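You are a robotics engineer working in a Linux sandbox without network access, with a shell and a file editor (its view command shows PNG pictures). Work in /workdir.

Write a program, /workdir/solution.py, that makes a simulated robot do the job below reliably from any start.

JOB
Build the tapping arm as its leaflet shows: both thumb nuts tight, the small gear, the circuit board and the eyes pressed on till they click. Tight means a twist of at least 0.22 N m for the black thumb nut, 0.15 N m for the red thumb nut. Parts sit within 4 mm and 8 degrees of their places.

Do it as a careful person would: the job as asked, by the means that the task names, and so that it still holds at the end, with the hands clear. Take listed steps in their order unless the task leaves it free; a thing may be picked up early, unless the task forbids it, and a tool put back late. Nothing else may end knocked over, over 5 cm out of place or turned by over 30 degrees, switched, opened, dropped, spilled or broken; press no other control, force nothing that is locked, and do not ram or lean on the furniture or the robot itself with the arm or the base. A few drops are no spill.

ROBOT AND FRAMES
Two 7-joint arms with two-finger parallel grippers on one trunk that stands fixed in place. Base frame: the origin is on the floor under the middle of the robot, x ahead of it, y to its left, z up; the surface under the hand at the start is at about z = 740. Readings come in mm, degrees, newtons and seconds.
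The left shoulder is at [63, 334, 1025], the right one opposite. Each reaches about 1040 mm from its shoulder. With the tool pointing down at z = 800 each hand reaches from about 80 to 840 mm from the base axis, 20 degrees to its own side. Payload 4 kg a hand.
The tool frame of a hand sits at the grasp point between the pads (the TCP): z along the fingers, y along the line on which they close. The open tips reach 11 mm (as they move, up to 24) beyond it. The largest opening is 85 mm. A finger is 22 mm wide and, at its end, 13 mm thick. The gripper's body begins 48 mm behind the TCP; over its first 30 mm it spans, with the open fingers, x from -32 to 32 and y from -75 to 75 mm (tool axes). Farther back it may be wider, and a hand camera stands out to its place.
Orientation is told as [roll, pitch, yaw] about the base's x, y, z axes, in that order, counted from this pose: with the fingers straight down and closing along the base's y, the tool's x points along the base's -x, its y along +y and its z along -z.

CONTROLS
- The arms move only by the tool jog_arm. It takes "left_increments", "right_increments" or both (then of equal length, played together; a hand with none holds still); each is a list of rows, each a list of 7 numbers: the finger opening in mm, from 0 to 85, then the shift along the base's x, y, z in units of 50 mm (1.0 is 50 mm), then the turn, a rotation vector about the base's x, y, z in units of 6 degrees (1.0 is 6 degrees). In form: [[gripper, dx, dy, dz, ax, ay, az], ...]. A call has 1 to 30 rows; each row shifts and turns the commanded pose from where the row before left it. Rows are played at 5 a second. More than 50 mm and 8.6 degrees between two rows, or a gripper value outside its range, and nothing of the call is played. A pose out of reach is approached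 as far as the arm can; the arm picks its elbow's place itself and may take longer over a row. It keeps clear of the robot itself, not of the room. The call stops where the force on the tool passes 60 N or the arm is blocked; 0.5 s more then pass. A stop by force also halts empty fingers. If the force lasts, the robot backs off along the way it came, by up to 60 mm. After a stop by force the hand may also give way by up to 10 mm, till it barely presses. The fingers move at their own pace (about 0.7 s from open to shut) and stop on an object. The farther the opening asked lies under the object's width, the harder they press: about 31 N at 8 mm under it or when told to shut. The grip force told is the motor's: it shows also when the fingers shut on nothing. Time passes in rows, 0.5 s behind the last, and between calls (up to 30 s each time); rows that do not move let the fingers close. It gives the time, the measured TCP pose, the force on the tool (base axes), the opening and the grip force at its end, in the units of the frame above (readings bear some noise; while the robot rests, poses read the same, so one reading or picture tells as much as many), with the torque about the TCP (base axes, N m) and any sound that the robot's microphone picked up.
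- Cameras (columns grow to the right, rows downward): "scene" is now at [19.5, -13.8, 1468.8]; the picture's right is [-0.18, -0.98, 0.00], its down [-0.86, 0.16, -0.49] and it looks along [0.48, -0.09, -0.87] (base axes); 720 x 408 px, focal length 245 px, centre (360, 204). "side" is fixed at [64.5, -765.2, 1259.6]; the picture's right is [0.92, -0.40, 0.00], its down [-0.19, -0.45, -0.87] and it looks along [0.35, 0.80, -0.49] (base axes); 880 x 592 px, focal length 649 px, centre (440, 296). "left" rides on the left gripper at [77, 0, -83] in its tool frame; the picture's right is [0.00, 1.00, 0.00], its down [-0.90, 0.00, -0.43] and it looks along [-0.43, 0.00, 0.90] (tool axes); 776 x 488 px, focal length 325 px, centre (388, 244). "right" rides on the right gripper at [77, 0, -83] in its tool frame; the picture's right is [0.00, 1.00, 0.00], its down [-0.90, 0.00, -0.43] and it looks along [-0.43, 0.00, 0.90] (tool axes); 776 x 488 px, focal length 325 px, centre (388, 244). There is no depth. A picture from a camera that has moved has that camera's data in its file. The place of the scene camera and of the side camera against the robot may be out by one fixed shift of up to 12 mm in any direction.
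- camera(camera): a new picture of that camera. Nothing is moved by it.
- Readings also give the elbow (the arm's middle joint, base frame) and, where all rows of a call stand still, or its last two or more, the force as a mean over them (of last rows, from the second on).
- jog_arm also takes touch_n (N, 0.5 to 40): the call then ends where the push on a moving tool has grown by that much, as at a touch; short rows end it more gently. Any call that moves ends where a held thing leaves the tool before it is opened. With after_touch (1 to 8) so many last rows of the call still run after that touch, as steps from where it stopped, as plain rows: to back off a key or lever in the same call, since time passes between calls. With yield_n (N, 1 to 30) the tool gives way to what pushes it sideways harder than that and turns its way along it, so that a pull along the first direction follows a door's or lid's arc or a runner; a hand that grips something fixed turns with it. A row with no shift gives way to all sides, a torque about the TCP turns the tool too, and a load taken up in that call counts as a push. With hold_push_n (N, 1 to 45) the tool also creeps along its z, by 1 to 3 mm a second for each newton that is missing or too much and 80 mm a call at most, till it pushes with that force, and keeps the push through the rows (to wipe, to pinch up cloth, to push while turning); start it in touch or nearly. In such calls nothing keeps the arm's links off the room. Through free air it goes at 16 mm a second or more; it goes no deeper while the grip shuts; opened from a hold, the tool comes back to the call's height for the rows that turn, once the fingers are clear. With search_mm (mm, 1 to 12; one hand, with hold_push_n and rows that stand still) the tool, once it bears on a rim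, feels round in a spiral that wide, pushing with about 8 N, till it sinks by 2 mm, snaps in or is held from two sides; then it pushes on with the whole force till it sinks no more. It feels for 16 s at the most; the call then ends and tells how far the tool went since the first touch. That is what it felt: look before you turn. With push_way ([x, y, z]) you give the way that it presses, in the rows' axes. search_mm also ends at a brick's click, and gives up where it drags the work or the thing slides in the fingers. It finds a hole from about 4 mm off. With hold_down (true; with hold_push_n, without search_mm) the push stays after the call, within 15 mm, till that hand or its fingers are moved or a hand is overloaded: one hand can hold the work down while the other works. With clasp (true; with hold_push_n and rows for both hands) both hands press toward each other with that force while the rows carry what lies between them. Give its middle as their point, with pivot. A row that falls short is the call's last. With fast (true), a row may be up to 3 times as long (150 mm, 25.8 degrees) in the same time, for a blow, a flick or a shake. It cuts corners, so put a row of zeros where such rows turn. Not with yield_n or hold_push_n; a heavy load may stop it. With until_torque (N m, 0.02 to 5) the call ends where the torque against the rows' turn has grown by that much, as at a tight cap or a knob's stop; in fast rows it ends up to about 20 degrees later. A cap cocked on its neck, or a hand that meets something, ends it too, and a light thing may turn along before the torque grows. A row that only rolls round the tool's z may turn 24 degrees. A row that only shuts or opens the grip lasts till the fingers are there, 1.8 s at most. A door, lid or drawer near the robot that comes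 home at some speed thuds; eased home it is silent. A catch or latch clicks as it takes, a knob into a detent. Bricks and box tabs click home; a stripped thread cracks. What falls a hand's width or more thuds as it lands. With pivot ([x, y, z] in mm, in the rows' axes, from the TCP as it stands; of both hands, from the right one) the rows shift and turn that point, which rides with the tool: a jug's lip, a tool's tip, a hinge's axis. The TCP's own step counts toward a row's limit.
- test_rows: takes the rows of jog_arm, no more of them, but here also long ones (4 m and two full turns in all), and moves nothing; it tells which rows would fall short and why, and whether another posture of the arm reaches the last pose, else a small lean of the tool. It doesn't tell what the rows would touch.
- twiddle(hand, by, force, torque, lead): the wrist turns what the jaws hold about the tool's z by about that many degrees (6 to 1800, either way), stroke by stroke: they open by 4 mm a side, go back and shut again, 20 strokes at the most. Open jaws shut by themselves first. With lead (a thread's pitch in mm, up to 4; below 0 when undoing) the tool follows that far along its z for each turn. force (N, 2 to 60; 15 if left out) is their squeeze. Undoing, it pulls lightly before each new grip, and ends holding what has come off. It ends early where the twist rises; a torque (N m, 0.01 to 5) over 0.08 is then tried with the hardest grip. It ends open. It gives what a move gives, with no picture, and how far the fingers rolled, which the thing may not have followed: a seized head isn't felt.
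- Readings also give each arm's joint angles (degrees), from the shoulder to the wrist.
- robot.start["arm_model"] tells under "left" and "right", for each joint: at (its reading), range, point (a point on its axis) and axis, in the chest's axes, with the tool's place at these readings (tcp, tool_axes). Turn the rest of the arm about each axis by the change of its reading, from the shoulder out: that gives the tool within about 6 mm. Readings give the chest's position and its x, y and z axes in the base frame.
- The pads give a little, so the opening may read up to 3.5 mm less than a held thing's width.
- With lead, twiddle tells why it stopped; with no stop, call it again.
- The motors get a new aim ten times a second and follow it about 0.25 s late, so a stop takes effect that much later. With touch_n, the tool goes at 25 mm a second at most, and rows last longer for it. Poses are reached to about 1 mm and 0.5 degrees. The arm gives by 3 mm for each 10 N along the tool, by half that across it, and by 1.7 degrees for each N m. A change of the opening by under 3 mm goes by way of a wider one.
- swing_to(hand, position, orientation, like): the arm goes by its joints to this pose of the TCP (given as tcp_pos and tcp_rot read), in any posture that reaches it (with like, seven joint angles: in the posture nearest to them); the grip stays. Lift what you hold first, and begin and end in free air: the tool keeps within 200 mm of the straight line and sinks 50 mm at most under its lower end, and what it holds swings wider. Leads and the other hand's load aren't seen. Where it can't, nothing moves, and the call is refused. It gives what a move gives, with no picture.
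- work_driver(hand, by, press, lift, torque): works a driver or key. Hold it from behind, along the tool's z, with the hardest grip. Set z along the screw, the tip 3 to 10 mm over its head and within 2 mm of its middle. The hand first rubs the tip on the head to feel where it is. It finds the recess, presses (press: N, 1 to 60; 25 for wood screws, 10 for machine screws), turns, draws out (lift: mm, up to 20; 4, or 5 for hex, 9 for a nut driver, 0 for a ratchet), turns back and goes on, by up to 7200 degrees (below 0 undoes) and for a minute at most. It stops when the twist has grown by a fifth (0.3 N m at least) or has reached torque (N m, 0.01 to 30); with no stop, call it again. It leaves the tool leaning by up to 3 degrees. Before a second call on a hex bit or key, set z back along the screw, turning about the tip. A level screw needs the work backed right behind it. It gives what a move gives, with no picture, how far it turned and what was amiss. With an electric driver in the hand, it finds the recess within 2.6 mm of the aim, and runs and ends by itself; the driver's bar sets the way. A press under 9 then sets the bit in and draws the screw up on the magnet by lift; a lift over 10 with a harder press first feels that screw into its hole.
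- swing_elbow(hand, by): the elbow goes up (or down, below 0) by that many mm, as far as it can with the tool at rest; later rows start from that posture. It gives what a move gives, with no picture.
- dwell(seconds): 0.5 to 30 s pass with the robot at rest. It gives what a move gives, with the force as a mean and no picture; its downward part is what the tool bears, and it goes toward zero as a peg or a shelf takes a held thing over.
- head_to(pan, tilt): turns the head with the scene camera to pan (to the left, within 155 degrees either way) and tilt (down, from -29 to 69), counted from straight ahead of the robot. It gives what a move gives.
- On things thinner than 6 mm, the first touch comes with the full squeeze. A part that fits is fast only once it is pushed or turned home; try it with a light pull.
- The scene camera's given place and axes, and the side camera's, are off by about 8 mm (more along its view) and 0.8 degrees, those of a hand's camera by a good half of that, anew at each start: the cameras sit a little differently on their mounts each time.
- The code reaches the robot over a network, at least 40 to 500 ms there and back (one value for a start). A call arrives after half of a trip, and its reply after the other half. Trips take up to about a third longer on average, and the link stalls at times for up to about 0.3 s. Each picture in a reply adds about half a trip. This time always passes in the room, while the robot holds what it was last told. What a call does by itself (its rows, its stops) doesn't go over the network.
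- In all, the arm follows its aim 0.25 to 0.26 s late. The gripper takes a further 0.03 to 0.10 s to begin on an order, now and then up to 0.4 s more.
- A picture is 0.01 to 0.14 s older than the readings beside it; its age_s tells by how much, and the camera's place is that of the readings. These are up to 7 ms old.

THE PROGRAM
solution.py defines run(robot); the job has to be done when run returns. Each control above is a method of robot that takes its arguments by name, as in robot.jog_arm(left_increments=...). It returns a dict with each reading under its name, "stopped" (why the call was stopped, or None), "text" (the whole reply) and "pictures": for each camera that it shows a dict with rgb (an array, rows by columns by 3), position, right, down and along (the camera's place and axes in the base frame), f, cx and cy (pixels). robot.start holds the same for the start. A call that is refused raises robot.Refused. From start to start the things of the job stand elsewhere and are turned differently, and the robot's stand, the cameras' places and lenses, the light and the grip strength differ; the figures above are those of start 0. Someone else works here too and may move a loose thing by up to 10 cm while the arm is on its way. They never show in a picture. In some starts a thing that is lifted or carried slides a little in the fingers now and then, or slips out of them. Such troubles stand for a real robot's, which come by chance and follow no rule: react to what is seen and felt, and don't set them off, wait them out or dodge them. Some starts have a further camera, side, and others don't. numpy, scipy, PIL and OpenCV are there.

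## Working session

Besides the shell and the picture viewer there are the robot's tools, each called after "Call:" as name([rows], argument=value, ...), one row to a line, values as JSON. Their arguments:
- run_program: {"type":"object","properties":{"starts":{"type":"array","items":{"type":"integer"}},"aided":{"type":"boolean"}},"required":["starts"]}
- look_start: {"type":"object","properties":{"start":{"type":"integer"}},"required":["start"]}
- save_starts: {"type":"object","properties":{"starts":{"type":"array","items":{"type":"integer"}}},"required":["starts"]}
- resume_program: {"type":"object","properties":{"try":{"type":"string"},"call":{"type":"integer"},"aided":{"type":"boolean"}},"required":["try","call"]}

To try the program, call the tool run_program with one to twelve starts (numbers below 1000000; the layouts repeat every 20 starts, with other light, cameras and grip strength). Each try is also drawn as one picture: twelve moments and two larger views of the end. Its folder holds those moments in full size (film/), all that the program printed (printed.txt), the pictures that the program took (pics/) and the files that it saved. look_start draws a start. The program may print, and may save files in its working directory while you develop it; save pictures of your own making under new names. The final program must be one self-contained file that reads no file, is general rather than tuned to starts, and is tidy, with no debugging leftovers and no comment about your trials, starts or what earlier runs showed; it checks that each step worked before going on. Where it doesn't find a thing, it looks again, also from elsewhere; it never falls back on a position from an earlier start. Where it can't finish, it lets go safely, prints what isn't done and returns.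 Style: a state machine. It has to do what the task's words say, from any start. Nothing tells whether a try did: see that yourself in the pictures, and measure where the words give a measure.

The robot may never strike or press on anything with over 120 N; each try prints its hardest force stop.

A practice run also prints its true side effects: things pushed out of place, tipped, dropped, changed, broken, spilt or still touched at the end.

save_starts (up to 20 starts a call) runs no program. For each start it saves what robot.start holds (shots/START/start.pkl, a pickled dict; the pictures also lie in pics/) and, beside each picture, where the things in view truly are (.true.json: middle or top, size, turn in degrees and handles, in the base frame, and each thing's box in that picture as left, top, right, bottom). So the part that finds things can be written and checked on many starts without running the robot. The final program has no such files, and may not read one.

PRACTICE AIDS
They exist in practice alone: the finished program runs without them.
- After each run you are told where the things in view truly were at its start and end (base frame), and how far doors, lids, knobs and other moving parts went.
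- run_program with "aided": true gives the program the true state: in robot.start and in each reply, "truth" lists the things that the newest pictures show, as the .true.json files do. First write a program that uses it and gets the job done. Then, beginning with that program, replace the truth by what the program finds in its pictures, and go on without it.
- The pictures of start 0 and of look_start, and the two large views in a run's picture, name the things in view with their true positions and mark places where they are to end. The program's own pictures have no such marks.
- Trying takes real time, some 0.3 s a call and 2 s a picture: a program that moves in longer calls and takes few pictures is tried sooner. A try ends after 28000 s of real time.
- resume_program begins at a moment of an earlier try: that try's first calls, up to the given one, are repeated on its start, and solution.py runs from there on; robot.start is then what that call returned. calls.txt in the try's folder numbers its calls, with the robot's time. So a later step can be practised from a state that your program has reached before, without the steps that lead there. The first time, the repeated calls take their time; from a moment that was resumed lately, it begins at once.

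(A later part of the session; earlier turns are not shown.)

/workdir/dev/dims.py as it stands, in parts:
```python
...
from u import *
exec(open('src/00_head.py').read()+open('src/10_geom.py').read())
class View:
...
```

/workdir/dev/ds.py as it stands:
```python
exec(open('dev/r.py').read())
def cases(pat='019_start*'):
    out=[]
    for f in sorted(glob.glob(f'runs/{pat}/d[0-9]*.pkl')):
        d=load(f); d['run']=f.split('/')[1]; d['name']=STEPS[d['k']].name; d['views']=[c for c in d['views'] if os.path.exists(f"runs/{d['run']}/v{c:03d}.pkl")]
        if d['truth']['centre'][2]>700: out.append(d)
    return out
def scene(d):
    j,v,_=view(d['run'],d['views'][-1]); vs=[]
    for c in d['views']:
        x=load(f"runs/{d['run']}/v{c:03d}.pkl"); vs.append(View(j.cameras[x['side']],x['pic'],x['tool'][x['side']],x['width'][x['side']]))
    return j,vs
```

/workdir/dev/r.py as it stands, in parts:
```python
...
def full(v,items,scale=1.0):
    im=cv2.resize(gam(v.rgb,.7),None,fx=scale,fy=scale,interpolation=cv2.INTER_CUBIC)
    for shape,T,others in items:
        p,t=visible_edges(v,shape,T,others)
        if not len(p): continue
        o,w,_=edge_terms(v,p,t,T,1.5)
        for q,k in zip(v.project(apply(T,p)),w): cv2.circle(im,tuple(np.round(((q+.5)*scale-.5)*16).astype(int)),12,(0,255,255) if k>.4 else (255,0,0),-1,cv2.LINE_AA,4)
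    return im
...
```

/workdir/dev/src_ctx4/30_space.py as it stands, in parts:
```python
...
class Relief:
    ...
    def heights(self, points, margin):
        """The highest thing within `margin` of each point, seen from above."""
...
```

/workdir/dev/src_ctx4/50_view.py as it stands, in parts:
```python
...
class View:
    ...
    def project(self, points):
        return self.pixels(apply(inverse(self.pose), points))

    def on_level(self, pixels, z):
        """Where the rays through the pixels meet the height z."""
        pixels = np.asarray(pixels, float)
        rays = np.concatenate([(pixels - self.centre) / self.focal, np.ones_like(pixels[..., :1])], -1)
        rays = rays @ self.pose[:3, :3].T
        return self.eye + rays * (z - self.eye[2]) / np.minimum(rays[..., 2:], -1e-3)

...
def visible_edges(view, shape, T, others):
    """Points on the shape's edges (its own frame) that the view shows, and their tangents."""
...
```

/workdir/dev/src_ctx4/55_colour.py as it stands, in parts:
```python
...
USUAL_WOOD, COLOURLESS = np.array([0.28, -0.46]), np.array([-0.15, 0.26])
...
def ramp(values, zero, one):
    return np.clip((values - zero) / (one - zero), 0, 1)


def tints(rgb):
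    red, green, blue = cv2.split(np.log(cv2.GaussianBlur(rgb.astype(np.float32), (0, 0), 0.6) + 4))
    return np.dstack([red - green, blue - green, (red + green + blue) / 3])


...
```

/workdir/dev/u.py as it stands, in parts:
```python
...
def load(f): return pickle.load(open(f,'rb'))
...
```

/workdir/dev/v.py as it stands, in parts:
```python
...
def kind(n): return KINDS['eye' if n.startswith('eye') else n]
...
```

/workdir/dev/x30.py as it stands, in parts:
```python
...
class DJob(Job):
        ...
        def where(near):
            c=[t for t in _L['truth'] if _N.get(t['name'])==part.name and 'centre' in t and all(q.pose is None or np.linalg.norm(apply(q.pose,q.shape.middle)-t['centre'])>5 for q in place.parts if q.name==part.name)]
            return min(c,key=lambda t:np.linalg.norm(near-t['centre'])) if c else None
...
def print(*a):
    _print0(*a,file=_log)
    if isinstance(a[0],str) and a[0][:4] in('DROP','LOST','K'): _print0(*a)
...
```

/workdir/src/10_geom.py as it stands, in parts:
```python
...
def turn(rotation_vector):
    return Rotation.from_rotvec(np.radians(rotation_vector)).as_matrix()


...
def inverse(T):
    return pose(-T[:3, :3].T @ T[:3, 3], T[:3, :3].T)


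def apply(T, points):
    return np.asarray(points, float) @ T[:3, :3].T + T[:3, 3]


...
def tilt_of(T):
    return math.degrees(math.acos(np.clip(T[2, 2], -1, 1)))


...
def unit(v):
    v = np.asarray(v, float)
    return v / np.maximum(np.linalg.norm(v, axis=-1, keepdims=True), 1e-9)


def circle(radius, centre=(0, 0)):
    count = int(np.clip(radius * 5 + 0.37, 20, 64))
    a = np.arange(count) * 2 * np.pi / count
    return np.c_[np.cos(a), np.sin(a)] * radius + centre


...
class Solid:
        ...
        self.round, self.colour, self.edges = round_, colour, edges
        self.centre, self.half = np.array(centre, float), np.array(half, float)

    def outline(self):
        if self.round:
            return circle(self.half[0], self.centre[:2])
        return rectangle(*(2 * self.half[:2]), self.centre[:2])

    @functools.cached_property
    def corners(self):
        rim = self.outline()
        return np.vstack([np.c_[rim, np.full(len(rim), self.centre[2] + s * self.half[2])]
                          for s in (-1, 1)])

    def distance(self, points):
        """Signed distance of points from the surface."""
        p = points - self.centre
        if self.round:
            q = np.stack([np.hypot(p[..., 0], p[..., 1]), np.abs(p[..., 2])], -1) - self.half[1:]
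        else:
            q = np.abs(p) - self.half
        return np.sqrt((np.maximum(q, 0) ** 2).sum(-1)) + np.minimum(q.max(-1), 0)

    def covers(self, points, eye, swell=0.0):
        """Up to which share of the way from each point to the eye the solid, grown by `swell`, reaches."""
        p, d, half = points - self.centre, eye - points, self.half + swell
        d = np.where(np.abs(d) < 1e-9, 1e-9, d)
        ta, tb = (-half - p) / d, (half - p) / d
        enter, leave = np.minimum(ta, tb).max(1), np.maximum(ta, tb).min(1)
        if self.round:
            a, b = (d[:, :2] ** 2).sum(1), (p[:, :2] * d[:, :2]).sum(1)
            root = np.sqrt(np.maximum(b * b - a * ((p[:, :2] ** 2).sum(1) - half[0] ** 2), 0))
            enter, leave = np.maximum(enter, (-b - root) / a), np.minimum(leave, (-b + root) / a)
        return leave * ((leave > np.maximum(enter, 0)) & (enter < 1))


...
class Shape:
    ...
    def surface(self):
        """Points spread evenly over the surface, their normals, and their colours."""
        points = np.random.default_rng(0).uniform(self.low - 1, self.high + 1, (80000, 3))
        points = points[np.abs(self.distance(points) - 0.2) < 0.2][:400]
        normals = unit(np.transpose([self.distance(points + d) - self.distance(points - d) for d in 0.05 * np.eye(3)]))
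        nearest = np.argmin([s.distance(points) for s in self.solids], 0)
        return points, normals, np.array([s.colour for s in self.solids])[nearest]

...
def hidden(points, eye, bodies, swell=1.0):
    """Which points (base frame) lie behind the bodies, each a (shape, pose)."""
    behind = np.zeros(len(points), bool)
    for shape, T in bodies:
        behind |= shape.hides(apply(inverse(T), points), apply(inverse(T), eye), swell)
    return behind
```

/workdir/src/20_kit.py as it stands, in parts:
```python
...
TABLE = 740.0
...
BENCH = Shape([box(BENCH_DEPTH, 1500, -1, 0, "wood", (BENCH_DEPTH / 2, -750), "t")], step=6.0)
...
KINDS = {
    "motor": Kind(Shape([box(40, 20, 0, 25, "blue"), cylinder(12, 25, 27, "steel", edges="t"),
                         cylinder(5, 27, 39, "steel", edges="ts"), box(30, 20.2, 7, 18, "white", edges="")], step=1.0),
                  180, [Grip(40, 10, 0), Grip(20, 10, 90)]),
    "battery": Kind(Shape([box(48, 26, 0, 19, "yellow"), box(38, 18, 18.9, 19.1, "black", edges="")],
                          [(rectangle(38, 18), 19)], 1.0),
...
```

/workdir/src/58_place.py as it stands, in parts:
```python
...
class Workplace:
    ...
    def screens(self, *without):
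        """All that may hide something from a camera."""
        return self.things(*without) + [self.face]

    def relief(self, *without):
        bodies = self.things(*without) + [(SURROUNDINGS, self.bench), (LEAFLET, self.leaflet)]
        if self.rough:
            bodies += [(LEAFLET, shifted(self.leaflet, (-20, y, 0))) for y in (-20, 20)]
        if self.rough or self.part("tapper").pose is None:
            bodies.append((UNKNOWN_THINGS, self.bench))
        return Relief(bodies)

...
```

View /workdir/dev/t.png

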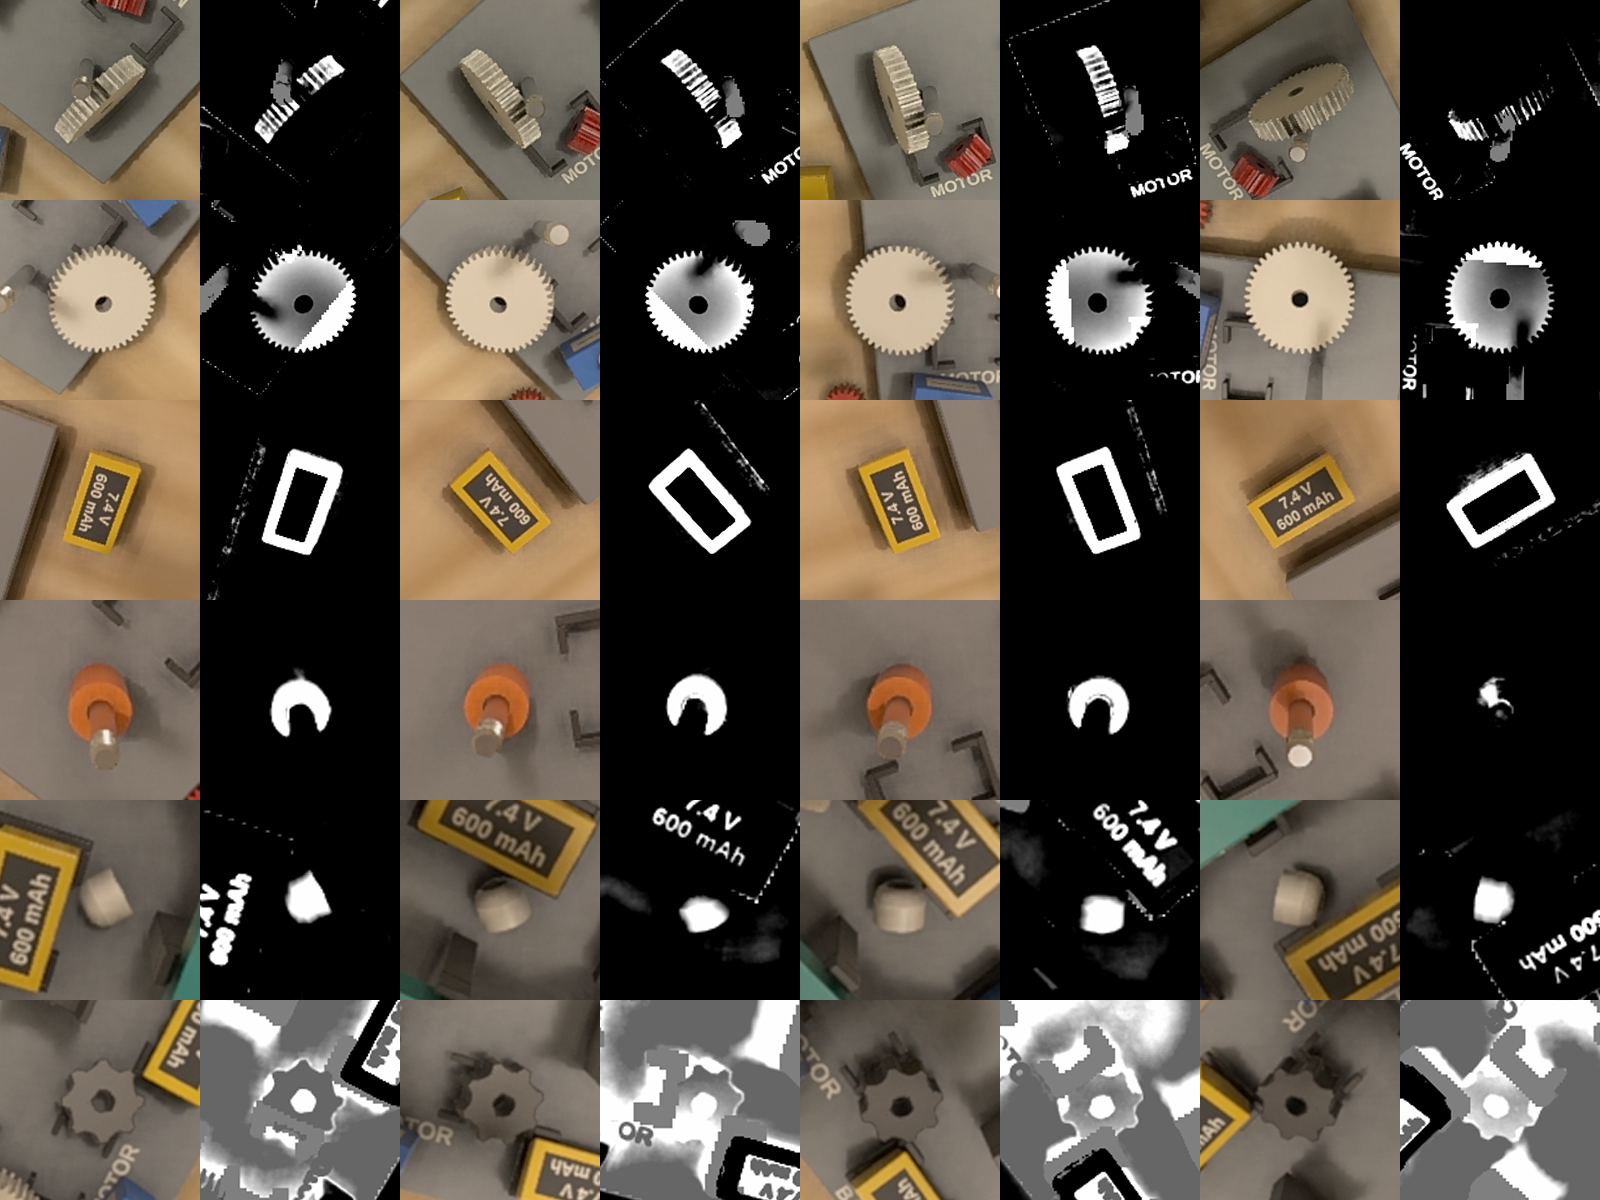

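```bash
cd /workdir && python - <<'E'
def sub(f,a,b):
    s=open(f).read(); assert s.count(a)==1,(f,a,s.count(a)); open(f,'w').write(s.replace(a,b))
sub('src/10_geom.py','''    def distance(self, points):
        return np.min([s.distance(points) for s in self.solids], 0)
''','''    @functools.cached_property
    def wires(self):
        """Edge points, their tangents, the normals of the two faces that meet there, and whether
        those are parts of one round side."""
        up, found = np.array([0, 0, 1.0]), []
        for p, t, off in self.rims:
            found.append((p, t, unit(off * [1, 1, 0]), -unit(off * up), 0))
        found += [(p, t, *[up if z else -up] * 2, 0) for z, p, t in self.marks]
        for s in (s for s in self.solids if "s" in s.edges):
            feet = s.outline()[::2 if s.round else 1]
            out = np.c_[unit(np.roll(feet, -1, 0) - feet)[:, ::-1] * [1, -1], np.zeros(len(feet))]
            for z in np.arange(self.step / 2 - s.half[2], s.half[2], self.step) + s.centre[2]:
                found.append((np.c_[feet, np.full(len(feet), z)], up, out, np.roll(out, 1, 0), s.round))
        p, t, one, other, round_ = (np.vstack([np.broadcast_to(row[k], row[0].shape) for row in found]) for k in range(5))
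        bare = np.flatnonzero(self.distance(p + 0.3 * (one + other)) > 0.1)
        some = np.random.default_rng(0).permutation(bare)[:450]
        return *(np.float32(column[some]) for column in (p, t, one, other)), round_[some, 0] > 0

    def distance(self, points):
        return np.min([s.distance(points) for s in self.solids], 0)
''')
E
cat > src/57_fallen.py <<'E'


# --------------------------------------------------------------------------
# Finding a part that has fallen, and may lie anyhow and on anything
# --------------------------------------------------------------------------

SHADES = ("white", "black", "steel", "grey", "paper")


def blurred(image, pixels):
    return cv2.GaussianBlur(np.float32(image), (0, 0), pixels)


def render(view, bodies, bench):
    """For each pixel the depth of the known bodies, and the name of their colour."""
    ground = view.on_level(np.stack(np.meshgrid(*(np.arange(0, n, 2) for n in view.size)), -1) + 0.5, TABLE)
    on_bench = BENCH.distance(apply(inverse(bench), ground)) < 1
    colours, share = np.where(on_bench, "wood", "paper").astype("U6"), np.zeros(on_bench.shape)
    for shape, T in bodies:
        for solid in shape.solids:
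            pixels = np.clip(view.project(apply(T, solid.corners)) / 2, 0, view.size / 2).astype(int)
            window = tuple(slice(a, b + 1) for a, b in zip(pixels.min(0)[::-1], pixels.max(0)[::-1]))
            points = apply(inverse(T), ground[window].reshape(-1, 3))
            covered = solid.covers(points, apply(inverse(T), view.eye)).reshape(share[window].shape)
            colours[window][covered > share[window]] = solid.colour
            share[window] = np.maximum(share[window], covered)
    depth = np.float32(apply(inverse(view.pose), ground)[..., 2] * (1 - share))
    return [image.repeat(2, 0).repeat(2, 1)[:view.size[1], :view.size[0]] for image in (depth, colours)]


class Clues:
    """The colours and the edges in a view that the known bodies do not account for."""

    def __init__(self, view, shape, bodies, bench):
        self.view, self.shape, self.to_camera = view, shape, np.float32(inverse(view.pose))
        depth, expected = render(view, bodies, bench)
        self.depth = np.ascontiguousarray(depth)
        edges = self.strange_edges(bodies, expected)
        self.edges = {blur: blurred(edges, blur) * blur * 2.5 for blur in (3, 1.5)}
        self.colours = self.strange_colours(expected, blurred(np.linalg.norm(edges, axis=2), 7))

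    def strange_edges(self, bodies, expected):
        """At each pixel on an edge, twice the edge's angle as a vector."""
        view = self.view
        across, down = (np.float32(slope) / 32 for slope in view.slopes)
        way = (across + 1j * down) ** 2
        steep, way = np.sqrt(np.abs(way).sum(2)), way.sum(2)
        free = np.uint8((cv2.Canny(*view.slopes, 50, 80) > 0) & (cv2.erode(view.open, np.ones((7, 7))) > 0) & (expected != "paper"))
        way = free * ramp(steep, 1.5, 5) * way / np.maximum(np.abs(way), 1e-6)
        known = np.zeros(way.shape, np.uint8)
        for shape, T in bodies:
            for pixel in view.project(apply(T, visible_edges(view, shape, T, [body for body in bodies if body[1] is not T])[0])):
                cv2.circle(known, np.rint(pixel).astype(int), 2, 1, -1)
        return np.dstack([way.real, way.imag]) * (1 - 0.8 * known[..., None])

    def strange_colours(self, expected, busy):
        """For each colour of the shape, how much each pixel speaks for it. On the plate, white
        is told by being lighter and black by being busy with edges."""
        view, plate = self.view, (expected == "grey") & (self.view.open > 0)
        tint = tints(view.rgb) - np.float32(view.camera.wood + [*COLOURLESS, 0])
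        colourless = ramp(np.hypot(tint[..., 0], tint[..., 1]), 0.3, 0.17)
        light = tint[..., 2] - (np.median(tint[plate, 2]) if plate.any() else 0)
        light -= blurred(np.clip(light, -0.4, 0.05) * plate, 20) / np.maximum(blurred(plate, 20), 0.05)
        on_plate = {"white": 0.2 + 0.8 * ramp(light, 0.1, 0.4),
                    "black": (0.3 + 0.5 * ramp(busy, 0.02, 0.09)) * ramp(light, 0.45, 0.2)}
        maps = {}
        for colour in dict.fromkeys(solid.colour for solid in self.shape.solids):
            like = colourless if colour == "steel" else view.colours[colour] / 255
            if colour in on_plate:
                like = np.where(plate, on_plate[colour] * colourless, like)
            same = SHADES if colour == "steel" else (colour, "steel", "paper") if colour in SHADES else (colour,)
            accounted = cv2.dilate(np.uint8(np.isin(expected, same)), np.ones((7, 7)))
            maps[colour] = np.float32(np.minimum(1.6 * like - 0.6, 1.0 - accounted) * (view.open > 0))
        return maps

    def read(self, image, local):
        """The image's values at points (camera frame, two axes of them), and which of them are not hidden."""
        pixels = self.view.pixels(local)
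        in_front = local[..., 2] < cv2.remap(self.depth, pixels, None, cv2.INTER_NEAREST) + 4
        return cv2.remap(image, pixels, None, cv2.INTER_LINEAR), in_front

    def votes(self, grid):
        """How much of the shape's main colour shows round each point of the grid."""
        main = self.shape.solids[0]
        blur = 0.5 * np.median(main.half) * self.view.focal / np.linalg.norm(self.view.eye - grid.mean((0, 1)))
        return np.multiply(*self.read(blurred(np.maximum(self.colours[main.colour], 0), blur),
                                      np.float32(apply(self.to_camera, grid))))

    def merits(self, poses, distance, blur):
        """How well each pose of the shape suits the colours, and the edges. Seen from that
        distance, a shape that suits them fully gets about 1 for each."""
        T = self.to_camera @ np.float32(poses)
        axes, place = T[:, :3, :3].transpose(0, 2, 1).copy(), T[:, None, :3, 3]
        eye = -(place @ T[:, :3, :3])[:, 0]
        points, normals, colours = self.shape.surface
        by_colour = 0
        for colour in np.unique(colours):
            local = points[colours == colour] @ axes + place
            area = np.maximum(unit(eye) @ normals[colours == colour].T, 0) * (distance / local[..., 2]) ** 2
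            by_colour += (np.multiply(*self.read(self.colours[colour], local)) * area).sum(1) * 4 / len(points)
        points, tangents, *faces, round_ = self.shape.wires
        one, other = (eye @ normals.T > (normals * points).sum(1) for normals in faces)
        seen = np.where(round_, one ^ other, one | other)
        local, along = points @ axes + place, tangents @ axes
        x, y = (along[..., k] * local[..., 2] - local[..., k] * along[..., 2] for k in (0, 1))
        way, in_front = self.read(self.edges[blur], local)
        agree = (way[..., 0] * (y * y - x * x) - way[..., 1] * 2 * x * y) / (x * x + y * y + (0.3 * distance) ** 2)
        return by_colour, (np.clip(agree, -0.3, 1) * (seen & in_front)).sum(1) / np.maximum(seen.sum(1), 1)


def heaps(clues, around, relief, count):
    """The middles of the places near `around` where the views agree on the shape's main colour."""
    shape, steps = clues[0].shape, np.arange(-220, 221, 4.0)
    size = np.linalg.norm(shape.high - shape.low) / 2
    plan = np.stack(np.meshgrid(around[0] + steps, around[1] + steps), -1).reshape(-1, 2)
    grid = np.stack([np.c_[plan, np.full(len(plan), z)] for z in TABLE + np.arange(5, 112, 5)])
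    votes = np.prod([each.votes(grid) + 0.15 for each in clues], 0) ** (1 / len(clues)) - 0.15
    votes[grid[..., 2] > np.maximum(relief.heights(grid, 20), TABLE) + min(size, 45)] = 0
    grid, votes, found = grid[votes > 0.05], votes[votes > 0.05], []
    while len(found) < count and len(votes):
        middle = peak = grid[votes.argmax()]
        for _ in range(4):
            near = np.linalg.norm(grid - middle, axis=1) < size
            middle = np.average(grid[near], 0, votes[near] ** 4)
        found.append((votes.max(), middle))
        keep = ~near & (np.linalg.norm(grid - peak, axis=1) > size)
        grid, votes = grid[keep], votes[keep]
    return [middle for strength, middle in found if strength > 0.4 * found[0][0]]


def likely_poses(clues, middle):
    """Poses round the middle that suit the clues, the best first, and their merits. Random
    poses are improved by ever smaller random steps, and ever fewer of them are kept."""
    shape, chance = clues[0].shape, np.random.default_rng(0)
    points, _, colours = shape.surface
    pivot, stride = points[colours == shape.solids[0].colour].mean(0), 2 + shape.radius / 12

    def posed(turns, places):
        poses = np.tile(np.eye(4), (len(places), 1, 1))
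        poses[:, :3, :3], poses[:, :3, 3] = turns, places - turns @ pivot
        return poses

    def merits(poses, blur):
        sunk = TABLE - (poses[:, 2, :3] @ shape.corners[::3].T + poses[:, 2, 3:]).min(1)
        found = [each.merits(poses, np.linalg.norm(each.view.eye - middle), blur) for each in clues]
        return [1, 2.5] @ np.mean(found, 0) - 0.05 * np.maximum(sunk - 1, 0)

    tilts = chance.choice([0, 0, 90, 180], 2400) + chance.normal(size=2400) * chance.choice([4, 20, 45], 2400)
    spins = chance.uniform(0, 360, (2, 2400))
    turns = Rotation.from_euler("zyz", np.c_[spins[0], tilts, spins[1]], degrees=True).as_matrix()
    places = middle + stride * chance.normal(size=(2400, 3)) * [1, 1, 2]
    scores = merits(posed(turns, places), 3)
    for spread, kept in zip(np.geomspace(1, 0.12, 18), np.geomspace(120, 12, 18).astype(int)):
        best = np.argsort(-scores)[:kept]
        tries = spread * chance.normal(size=(kept, 14, 6)) * (chance.random((kept, 14, 6)) < 0.5)
        tries[:, 0] = 0
        turns = (turn(14 * tries[..., 3:].reshape(-1, 3)).reshape(-1, 14, 3, 3) @ turns[best, None]).reshape(-1, 3, 3)
        places = (places[best, None] + stride * tries[..., :3] * [1, 1, 2]).reshape(-1, 3)
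        scores = merits(posed(turns, places), 3 if spread > 0.3 else 1.5)
        best = scores.reshape(-1, 14).argmax(1) + 14 * np.arange(kept)
        turns, places, scores = turns[best], places[best], scores[best]
    return posed(turns, places)[np.argsort(-scores)], -np.sort(-scores)
E
sed -i 's/return points, normals, np.array(\[s.colour/return np.float32(points), np.float32(normals), np.array([s.colour/' src/10_geom.py
cat > dev/t40.py <<'E'
exec(open('dev/ds.py').read())
C=cases(); ims=[]; a=sys.argv[1:]
for i in (range(int(a[0][1]),len(C),2) if a[0][0]=='h' else map(int,a)):
    d=C[i]; j,vs=scene(d); vs=vs[1:] if len(vs)>3 else vs; P=j.place; kind=KINDS[d['name']]; sh=kind.shape; c=np.array(d['truth']['centre'],float); t0=time.time()
    cl=[Clues(v,sh,P.screens(),P.bench) for v in vs]; t1=time.time()
    H=heaps(cl,c+[11,7,0],P.relief(),5); t2=time.time()
    D=[np.linalg.norm(h-c) for h in H]; k=next((k for k,x in enumerate(D) if x<max(20,sh.radius,45*(d['name']=='tapper'))),None)
    if k is None: print(i,d['name'],'no heap',np.round(D)); continue
    Ts,m=likely_poses(cl,H[k]); T=Ts[0]; e=apply(T,sh.middle)-c; tt=d['truth'].get('tilt',0); te=abs(tilt_of(T)-tt)
    if kind.two_sided: te=min(te,abs(180-tilt_of(T)-tt))
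    parts=np.mean([x.merits(T[None],np.linalg.norm(x.view.eye-c),1.5) for x in cl],0)[:,0]
    print(i,d['name'],f'heap {k}/{len(H)} e{D[k]:.0f}',e,f"tilt {tilt_of(T):.0f}/{tt} m{m[0]:.2f} {parts[0]:.2f} {parts[1]:.2f}",'%.0fs'%(time.time()-t0),'BAD' if np.linalg.norm(e*[1,1,.6])>3.5 or te>12 else '',flush=True)
E
(python dev/t40.py h0 > /tmp/a0 & python dev/t40.py h1 > /tmp/a1; wait); sort -n /tmp/a0 /tmp/a1
```

```text
0 battery heap 0/4 e9 [ 0.2  0.5 -0.8] tilt 11/9 m2.10 0.68 0.57 8s 
1 motor heap 0/4 e5 [-0.6 -0.7 -0.2] tilt 57/57 m1.86 0.91 0.37 8s 
2 board heap 0/3 e10 [ 0.4  0.  -1.1] tilt 2/0 m2.98 1.10 0.79 7s 
3 small gear heap 0/3 e9 [ 3.3 -4.7 -0.9] tilt 89/90 m1.44 0.34 0.44 6s BAD
4 spacer heap 0/1 e2 [ 0.4 -0.1 -0.1] tilt 180/180 m2.47 0.70 0.70 7s 
5 big gear heap 0/2 e9 [-0.4 -0.1  0.1] tilt 160/25 m1.91 1.45 0.23 7s 
6 upper arm heap 0/2 e13 [ 0.3  1.7 -2.5] tilt 14/16 m2.33 0.95 0.54 7s 
7 ring heap 0/2 e2 [-0.3  0.5  0.2] tilt 173/0 m2.89 1.03 0.74 6s 
8 black nut heap 0/5 e9 [12.  -0.7 39.7] tilt 154/90 m1.87 1.49 0.12 6s BAD
9 forearm heap 0/1 e3 [ 0.5 -0.8  0.8] tilt 13/13 m2.44 0.96 0.59 7s 
10 tapper heap 0/3 e26 [-0.4 -2.1  0.9] tilt 49/46 m2.14 0.62 0.62 6s 
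11 tapper heap 2/4 e35 [-4.  -2.1 -3.5] tilt 12/4 m0.73 0.01 0.27 7s BAD
12 black nut heap 1/5 e14 [-0.   0.4  0.3] tilt 177/0 m2.09 1.05 0.46 6s 
13 forearm heap 0/2 e4 [ 1.6 -0.5  0.5] tilt 89/90 m1.69 0.68 0.41 7s 
14 battery heap 0/3 e16 [-0.3  1.7  7. ] tilt 179/180 m2.12 1.08 0.47 7s BAD
15 board heap 0/2 e7 [ 0.1  0.6 -0.9] tilt 1/0 m2.83 0.94 0.78 7s 
16 small gear heap 0/2 e1 [ 0.1  0.7 -2.9] tilt 91/90 m1.89 0.78 0.44 6s 
17 big gear heap 1/5 e3 [-15.    3.7  -2.4] tilt 80/74 m1.50 0.04 0.59 7s BAD
18 upper arm heap 0/3 e17 [ -0.3   8.6 -23.8] tilt 159/22 m2.60 1.06 0.57 7s BAD
19 ring heap 0/5 e8 [-0.2  0.1  0.9] tilt 6/180 m3.09 1.18 0.79 5s 
20 black nut heap 0/5 e19 [ 2.8 14.1 31.9] tilt 151/180 m1.35 1.17 0.09 6s BAD
21 forearm heap 0/3 e11 [-0.6 -0.  -0.3] tilt 24/23 m2.22 0.95 0.47 6s 
22 tapper heap 0/1 e35 [0.  0.6 0.8] tilt 90/87 m2.72 1.04 0.72 6s 
23 big gear heap 0/1 e14 [ 0.7  0.5 -0.2] tilt 179/0 m2.06 1.53 0.28 7s 
24 upper arm heap 0/3 e27 [-0.2 -0.9 -1.4] tilt 21/21 m2.67 0.98 0.58 7s 
25 black nut heap 2/5 e5 [ 0.3 -0.4 -1.5] tilt 167/13 m2.34 0.67 0.66 6s 
26 forearm heap 0/2 e8 [0.1 0.4 0.1] tilt 18/18 m2.41 1.00 0.58 7s 
27 tapper heap 0/2 e25 [16.5 15.8 35.1] tilt 98/26 m1.52 1.07 0.25 7s BAD
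28 battery heap 1/4 e6 [-0.4  1.2 -0. ] tilt 10/0 m2.78 0.84 0.79 8s 
29 board heap 0/3 e5 [-0.3  0.3 -0.6] tilt 6/0 m3.06 1.11 0.80 7s 
30 small gear heap 0/2 e10 [-0.5 -0.8  0.5] tilt 176/180 m1.68 1.12 0.26 6s 
31 spacer heap 0/3 e2 [ 0.3 -0.3 -0. ] tilt 179/0 m1.61 0.10 0.61 7s 
32 big gear heap 0/4 e8 [-0.1 -0.2 -0. ] tilt 179/0 m2.06 1.42 0.29 8s 
33 upper arm heap 0/2 e15 [-0.4  0.5 -0.8] tilt 115/116 m2.57 1.07 0.65 8s 
34 ring heap 0/5 e4 [-0.1  0.3 -0.4] tilt 61/63 m2.81 1.11 0.69 7s 
35 black nut heap 0/5 e6 [0.8 0.2 0.3] tilt 175/180 m2.55 1.05 0.61 7s 
36 forearm heap 0/1 e13 [0.1 0.  0.8] tilt 1/0 m2.38 1.06 0.57 8s 
37 tapper heap 0/4 e35 [-0.3 -1.3  4.6] tilt 96/87 m2.56 1.08 0.65 8s 
38 tapper heap 0/1 e33 [ 0.5  0.7 -0.8] tilt 86/87 m2.70 0.94 0.73 9s 
39 battery heap 0/3 e2 [-0.2  0.5  0.1] tilt 89/90 m2.40 0.80 0.64 9s 
40 motor heap 0/3 e11 [ 0.   0.2 -1.4] tilt 97/90 m2.35 0.83 0.61 9s 
41 board heap 0/1 e8 [ 0.5 -0.1 -0.4] tilt 177/180 m2.98 1.31 0.70 9s 
42 small gear heap 0/3 e18 [-0.   0.1 -0.6] tilt 179/0 m1.70 1.03 0.20 6s 
43 spacer heap 0/4 e10 [-0.4  0.6  1.3] tilt 179/0 m1.53 0.10 0.57 8s 
44 upper arm heap 0/3 e19 [-0.  -0.  -0.4] tilt 28/29 m2.69 1.14 0.57 8s 
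45 ring heap 2/5 e6 [ 0.3 -0.1  1.2] tilt 172/180 m3.10 1.12 0.81 7s 
46 black nut heap 0/5 e5 [-0.3  0.3 -0.1] tilt 177/0 m2.79 1.06 0.71 6s 
47 forearm heap 0/1 e14 [-0.6  0.2  0.4] tilt 1/0 m2.47 1.12 0.59 8s 
48 tapper heap 0/2 e33 [0.6 0.8 0.6] tilt 90/87 m2.84 1.01 0.74 7s 
49 battery heap 1/3 e4 [-0.1  0.6 -0.3] tilt 20/19 m2.25 0.81 0.58 8s 
50 motor heap 0/4 e4 [-1.   0.9  0.4] tilt 8/0 m2.17 0.69 0.58 9s 
51 board heap 0/2 e18 [-1.2  1.   0.9] tilt 172/168 m2.54 1.25 0.58 4s 
52 small gear heap 0/2 e8 [0.1 0.3 0.8] tilt 178/0 m1.59 1.05 0.24 6s 
53 spacer heap 0/2 e8 [-0.2  0.1  0.3] tilt 89/90 m2.81 1.05 0.73 7s 
54 big gear heap 0/2 e7 [-0.1  0.   1.6] tilt 164/14 m1.98 1.40 0.26 7s 
55 upper arm heap 0/1 e3 [-0.2  0.8 -0.3] tilt 1/0 m2.34 0.89 0.60 7s 
56 ring heap 0/5 e6 [0.  0.5 0.9] tilt 173/0 m3.14 1.14 0.82 6s 
57 black nut heap 0/5 e15 [0.1 0.5 0.3] tilt 162/162 m2.29 0.80 0.59 6s 
58 tapper heap 0/2 e30 [ 1.   0.3 -0.4] tilt 47/44 m2.05 0.45 0.65 6s 
59 eye heap 0/5 e8 [-2.  -1.9 -1.9] tilt 163/86 m1.87 0.50 0.55 6s BAD
60 eye heap 0/5 e5 [-0.5 -0.6  1.1] tilt 85/86 m2.04 0.50 0.62 6s 
```

```bash
cd /workdir && grep -c "" /dev/null; for f in runs/01[589]_start*/log.txt; do n=$(grep -E "not where|slid|left the tool;" $f | grep -v '^ ' | cut -c1-60 | sort | uniq -c | tr '\n' ';'); [ -n "$n" ] && echo "$f $n" | cut -c1-260; done; python - <<'E'
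import pickle,numpy as np
s=pickle.load(open('shots/0/start.pkl','rb'))
for j in s['arm_model']['right']['joints'] if 'joints' in s['arm_model']['right'] else s['arm_model']['right'].items(): print(j)
E
```

```text
0
runs/015_start2/log.txt       1 carry: stopped in row 6 (left hand): the held thing left the;
runs/018_start0/log.txt       1 align: the battery has slid in the jaws;      1 carry: stopped in row 10 (left hand): the held thing left th;
runs/018_start12/log.txt       1 carry: stopped in row 17 (left hand): the held thing left th;      1 carry: stopped in row 3 (left hand): the held thing left the;
runs/018_start14/log.txt       1 approach: a part is not where it was;
runs/018_start15/log.txt       1 approach: a part is not where it was;      7 find_base: the base is not where it was;
runs/018_start19/log.txt       1 approach: a part is not where it was;
runs/018_start5/log.txt       1 carry: stopped in row 30 (left hand): the held thing left th;      1 find_base: the base is not where it was;
runs/018_start6/log.txt      10 approach: a part is not where it was;
runs/019_start23/log.txt       2 approach: a part is not where it was;
runs/019_start24/log.txt       1 approach: a part is not where it was;
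runs/019_start27/log.txt       1 align: the motor has slid in the jaws;      1 carry: stopped in row 6 (left hand): the held thing left the;
runs/019_start28/log.txt       1 approach: a part is not where it was;
runs/019_start30/log.txt       1 align: the upper arm has slid in the jaws;
runs/019_start36/log.txt       1 approach: a part is not where it was;
runs/019_start37/log.txt      14 approach: a part is not where it was;
('at', [20.52, 21.86, -18.03, 71.05, 6.62, 88.08, 142.44])
('range', [[-175.0, 175.0], [-126.0, 126.0], [-175.0, 175.0], [2.0, 145.0], [-175.0, 175.0], [-117.0, 117.0], [-175.0, 175.0]])
('point', [[60.0, -330.0, -128.4], [61.9, -335.0, 0.0], [137.5, -313.5, 195.3], [207.0, -281.0, 391.2], [368.3, -149.0, 385.0], [452.1, -84.4, 381.4], [452.0, -84.2, 214.0]])
('axis', [[0.0, 0.0, 1.0], [-0.3506, 0.9365, 0.0], [-0.3487, -0.1305, -0.9281], [-0.6024, 0.7898, 0.1153], [-0.7923, -0.6092, 0.0335], [-0.6096, 0.7927, 0.0], [0.0, 0.0, 1.0]])
('slides', [False, False, False, False, False, False, False])
('tcp', [452.0, -84.2, 71.9])
('tool_axes', [[-1.0, 0.0, 0.0], [0.0, 1.0, 0.0], [0.0, 0.0, -1.0]])
```

```bash
cd /workdir && ls && wc -l src/*
```

```text
dev
pics
runs
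shots
solution.py
src
start0
   10 src/00_head.py
  233 src/10_geom.py
  154 src/20_kit.py
  162 src/30_space.py
  170 src/35_plan.py
  125 src/40_arm.py
  152 src/50_view.py
  171 src/55_colour.py
  162 src/57_fallen.py
  251 src/58_place.py
  417 src/60_job.py
 2007 total
```

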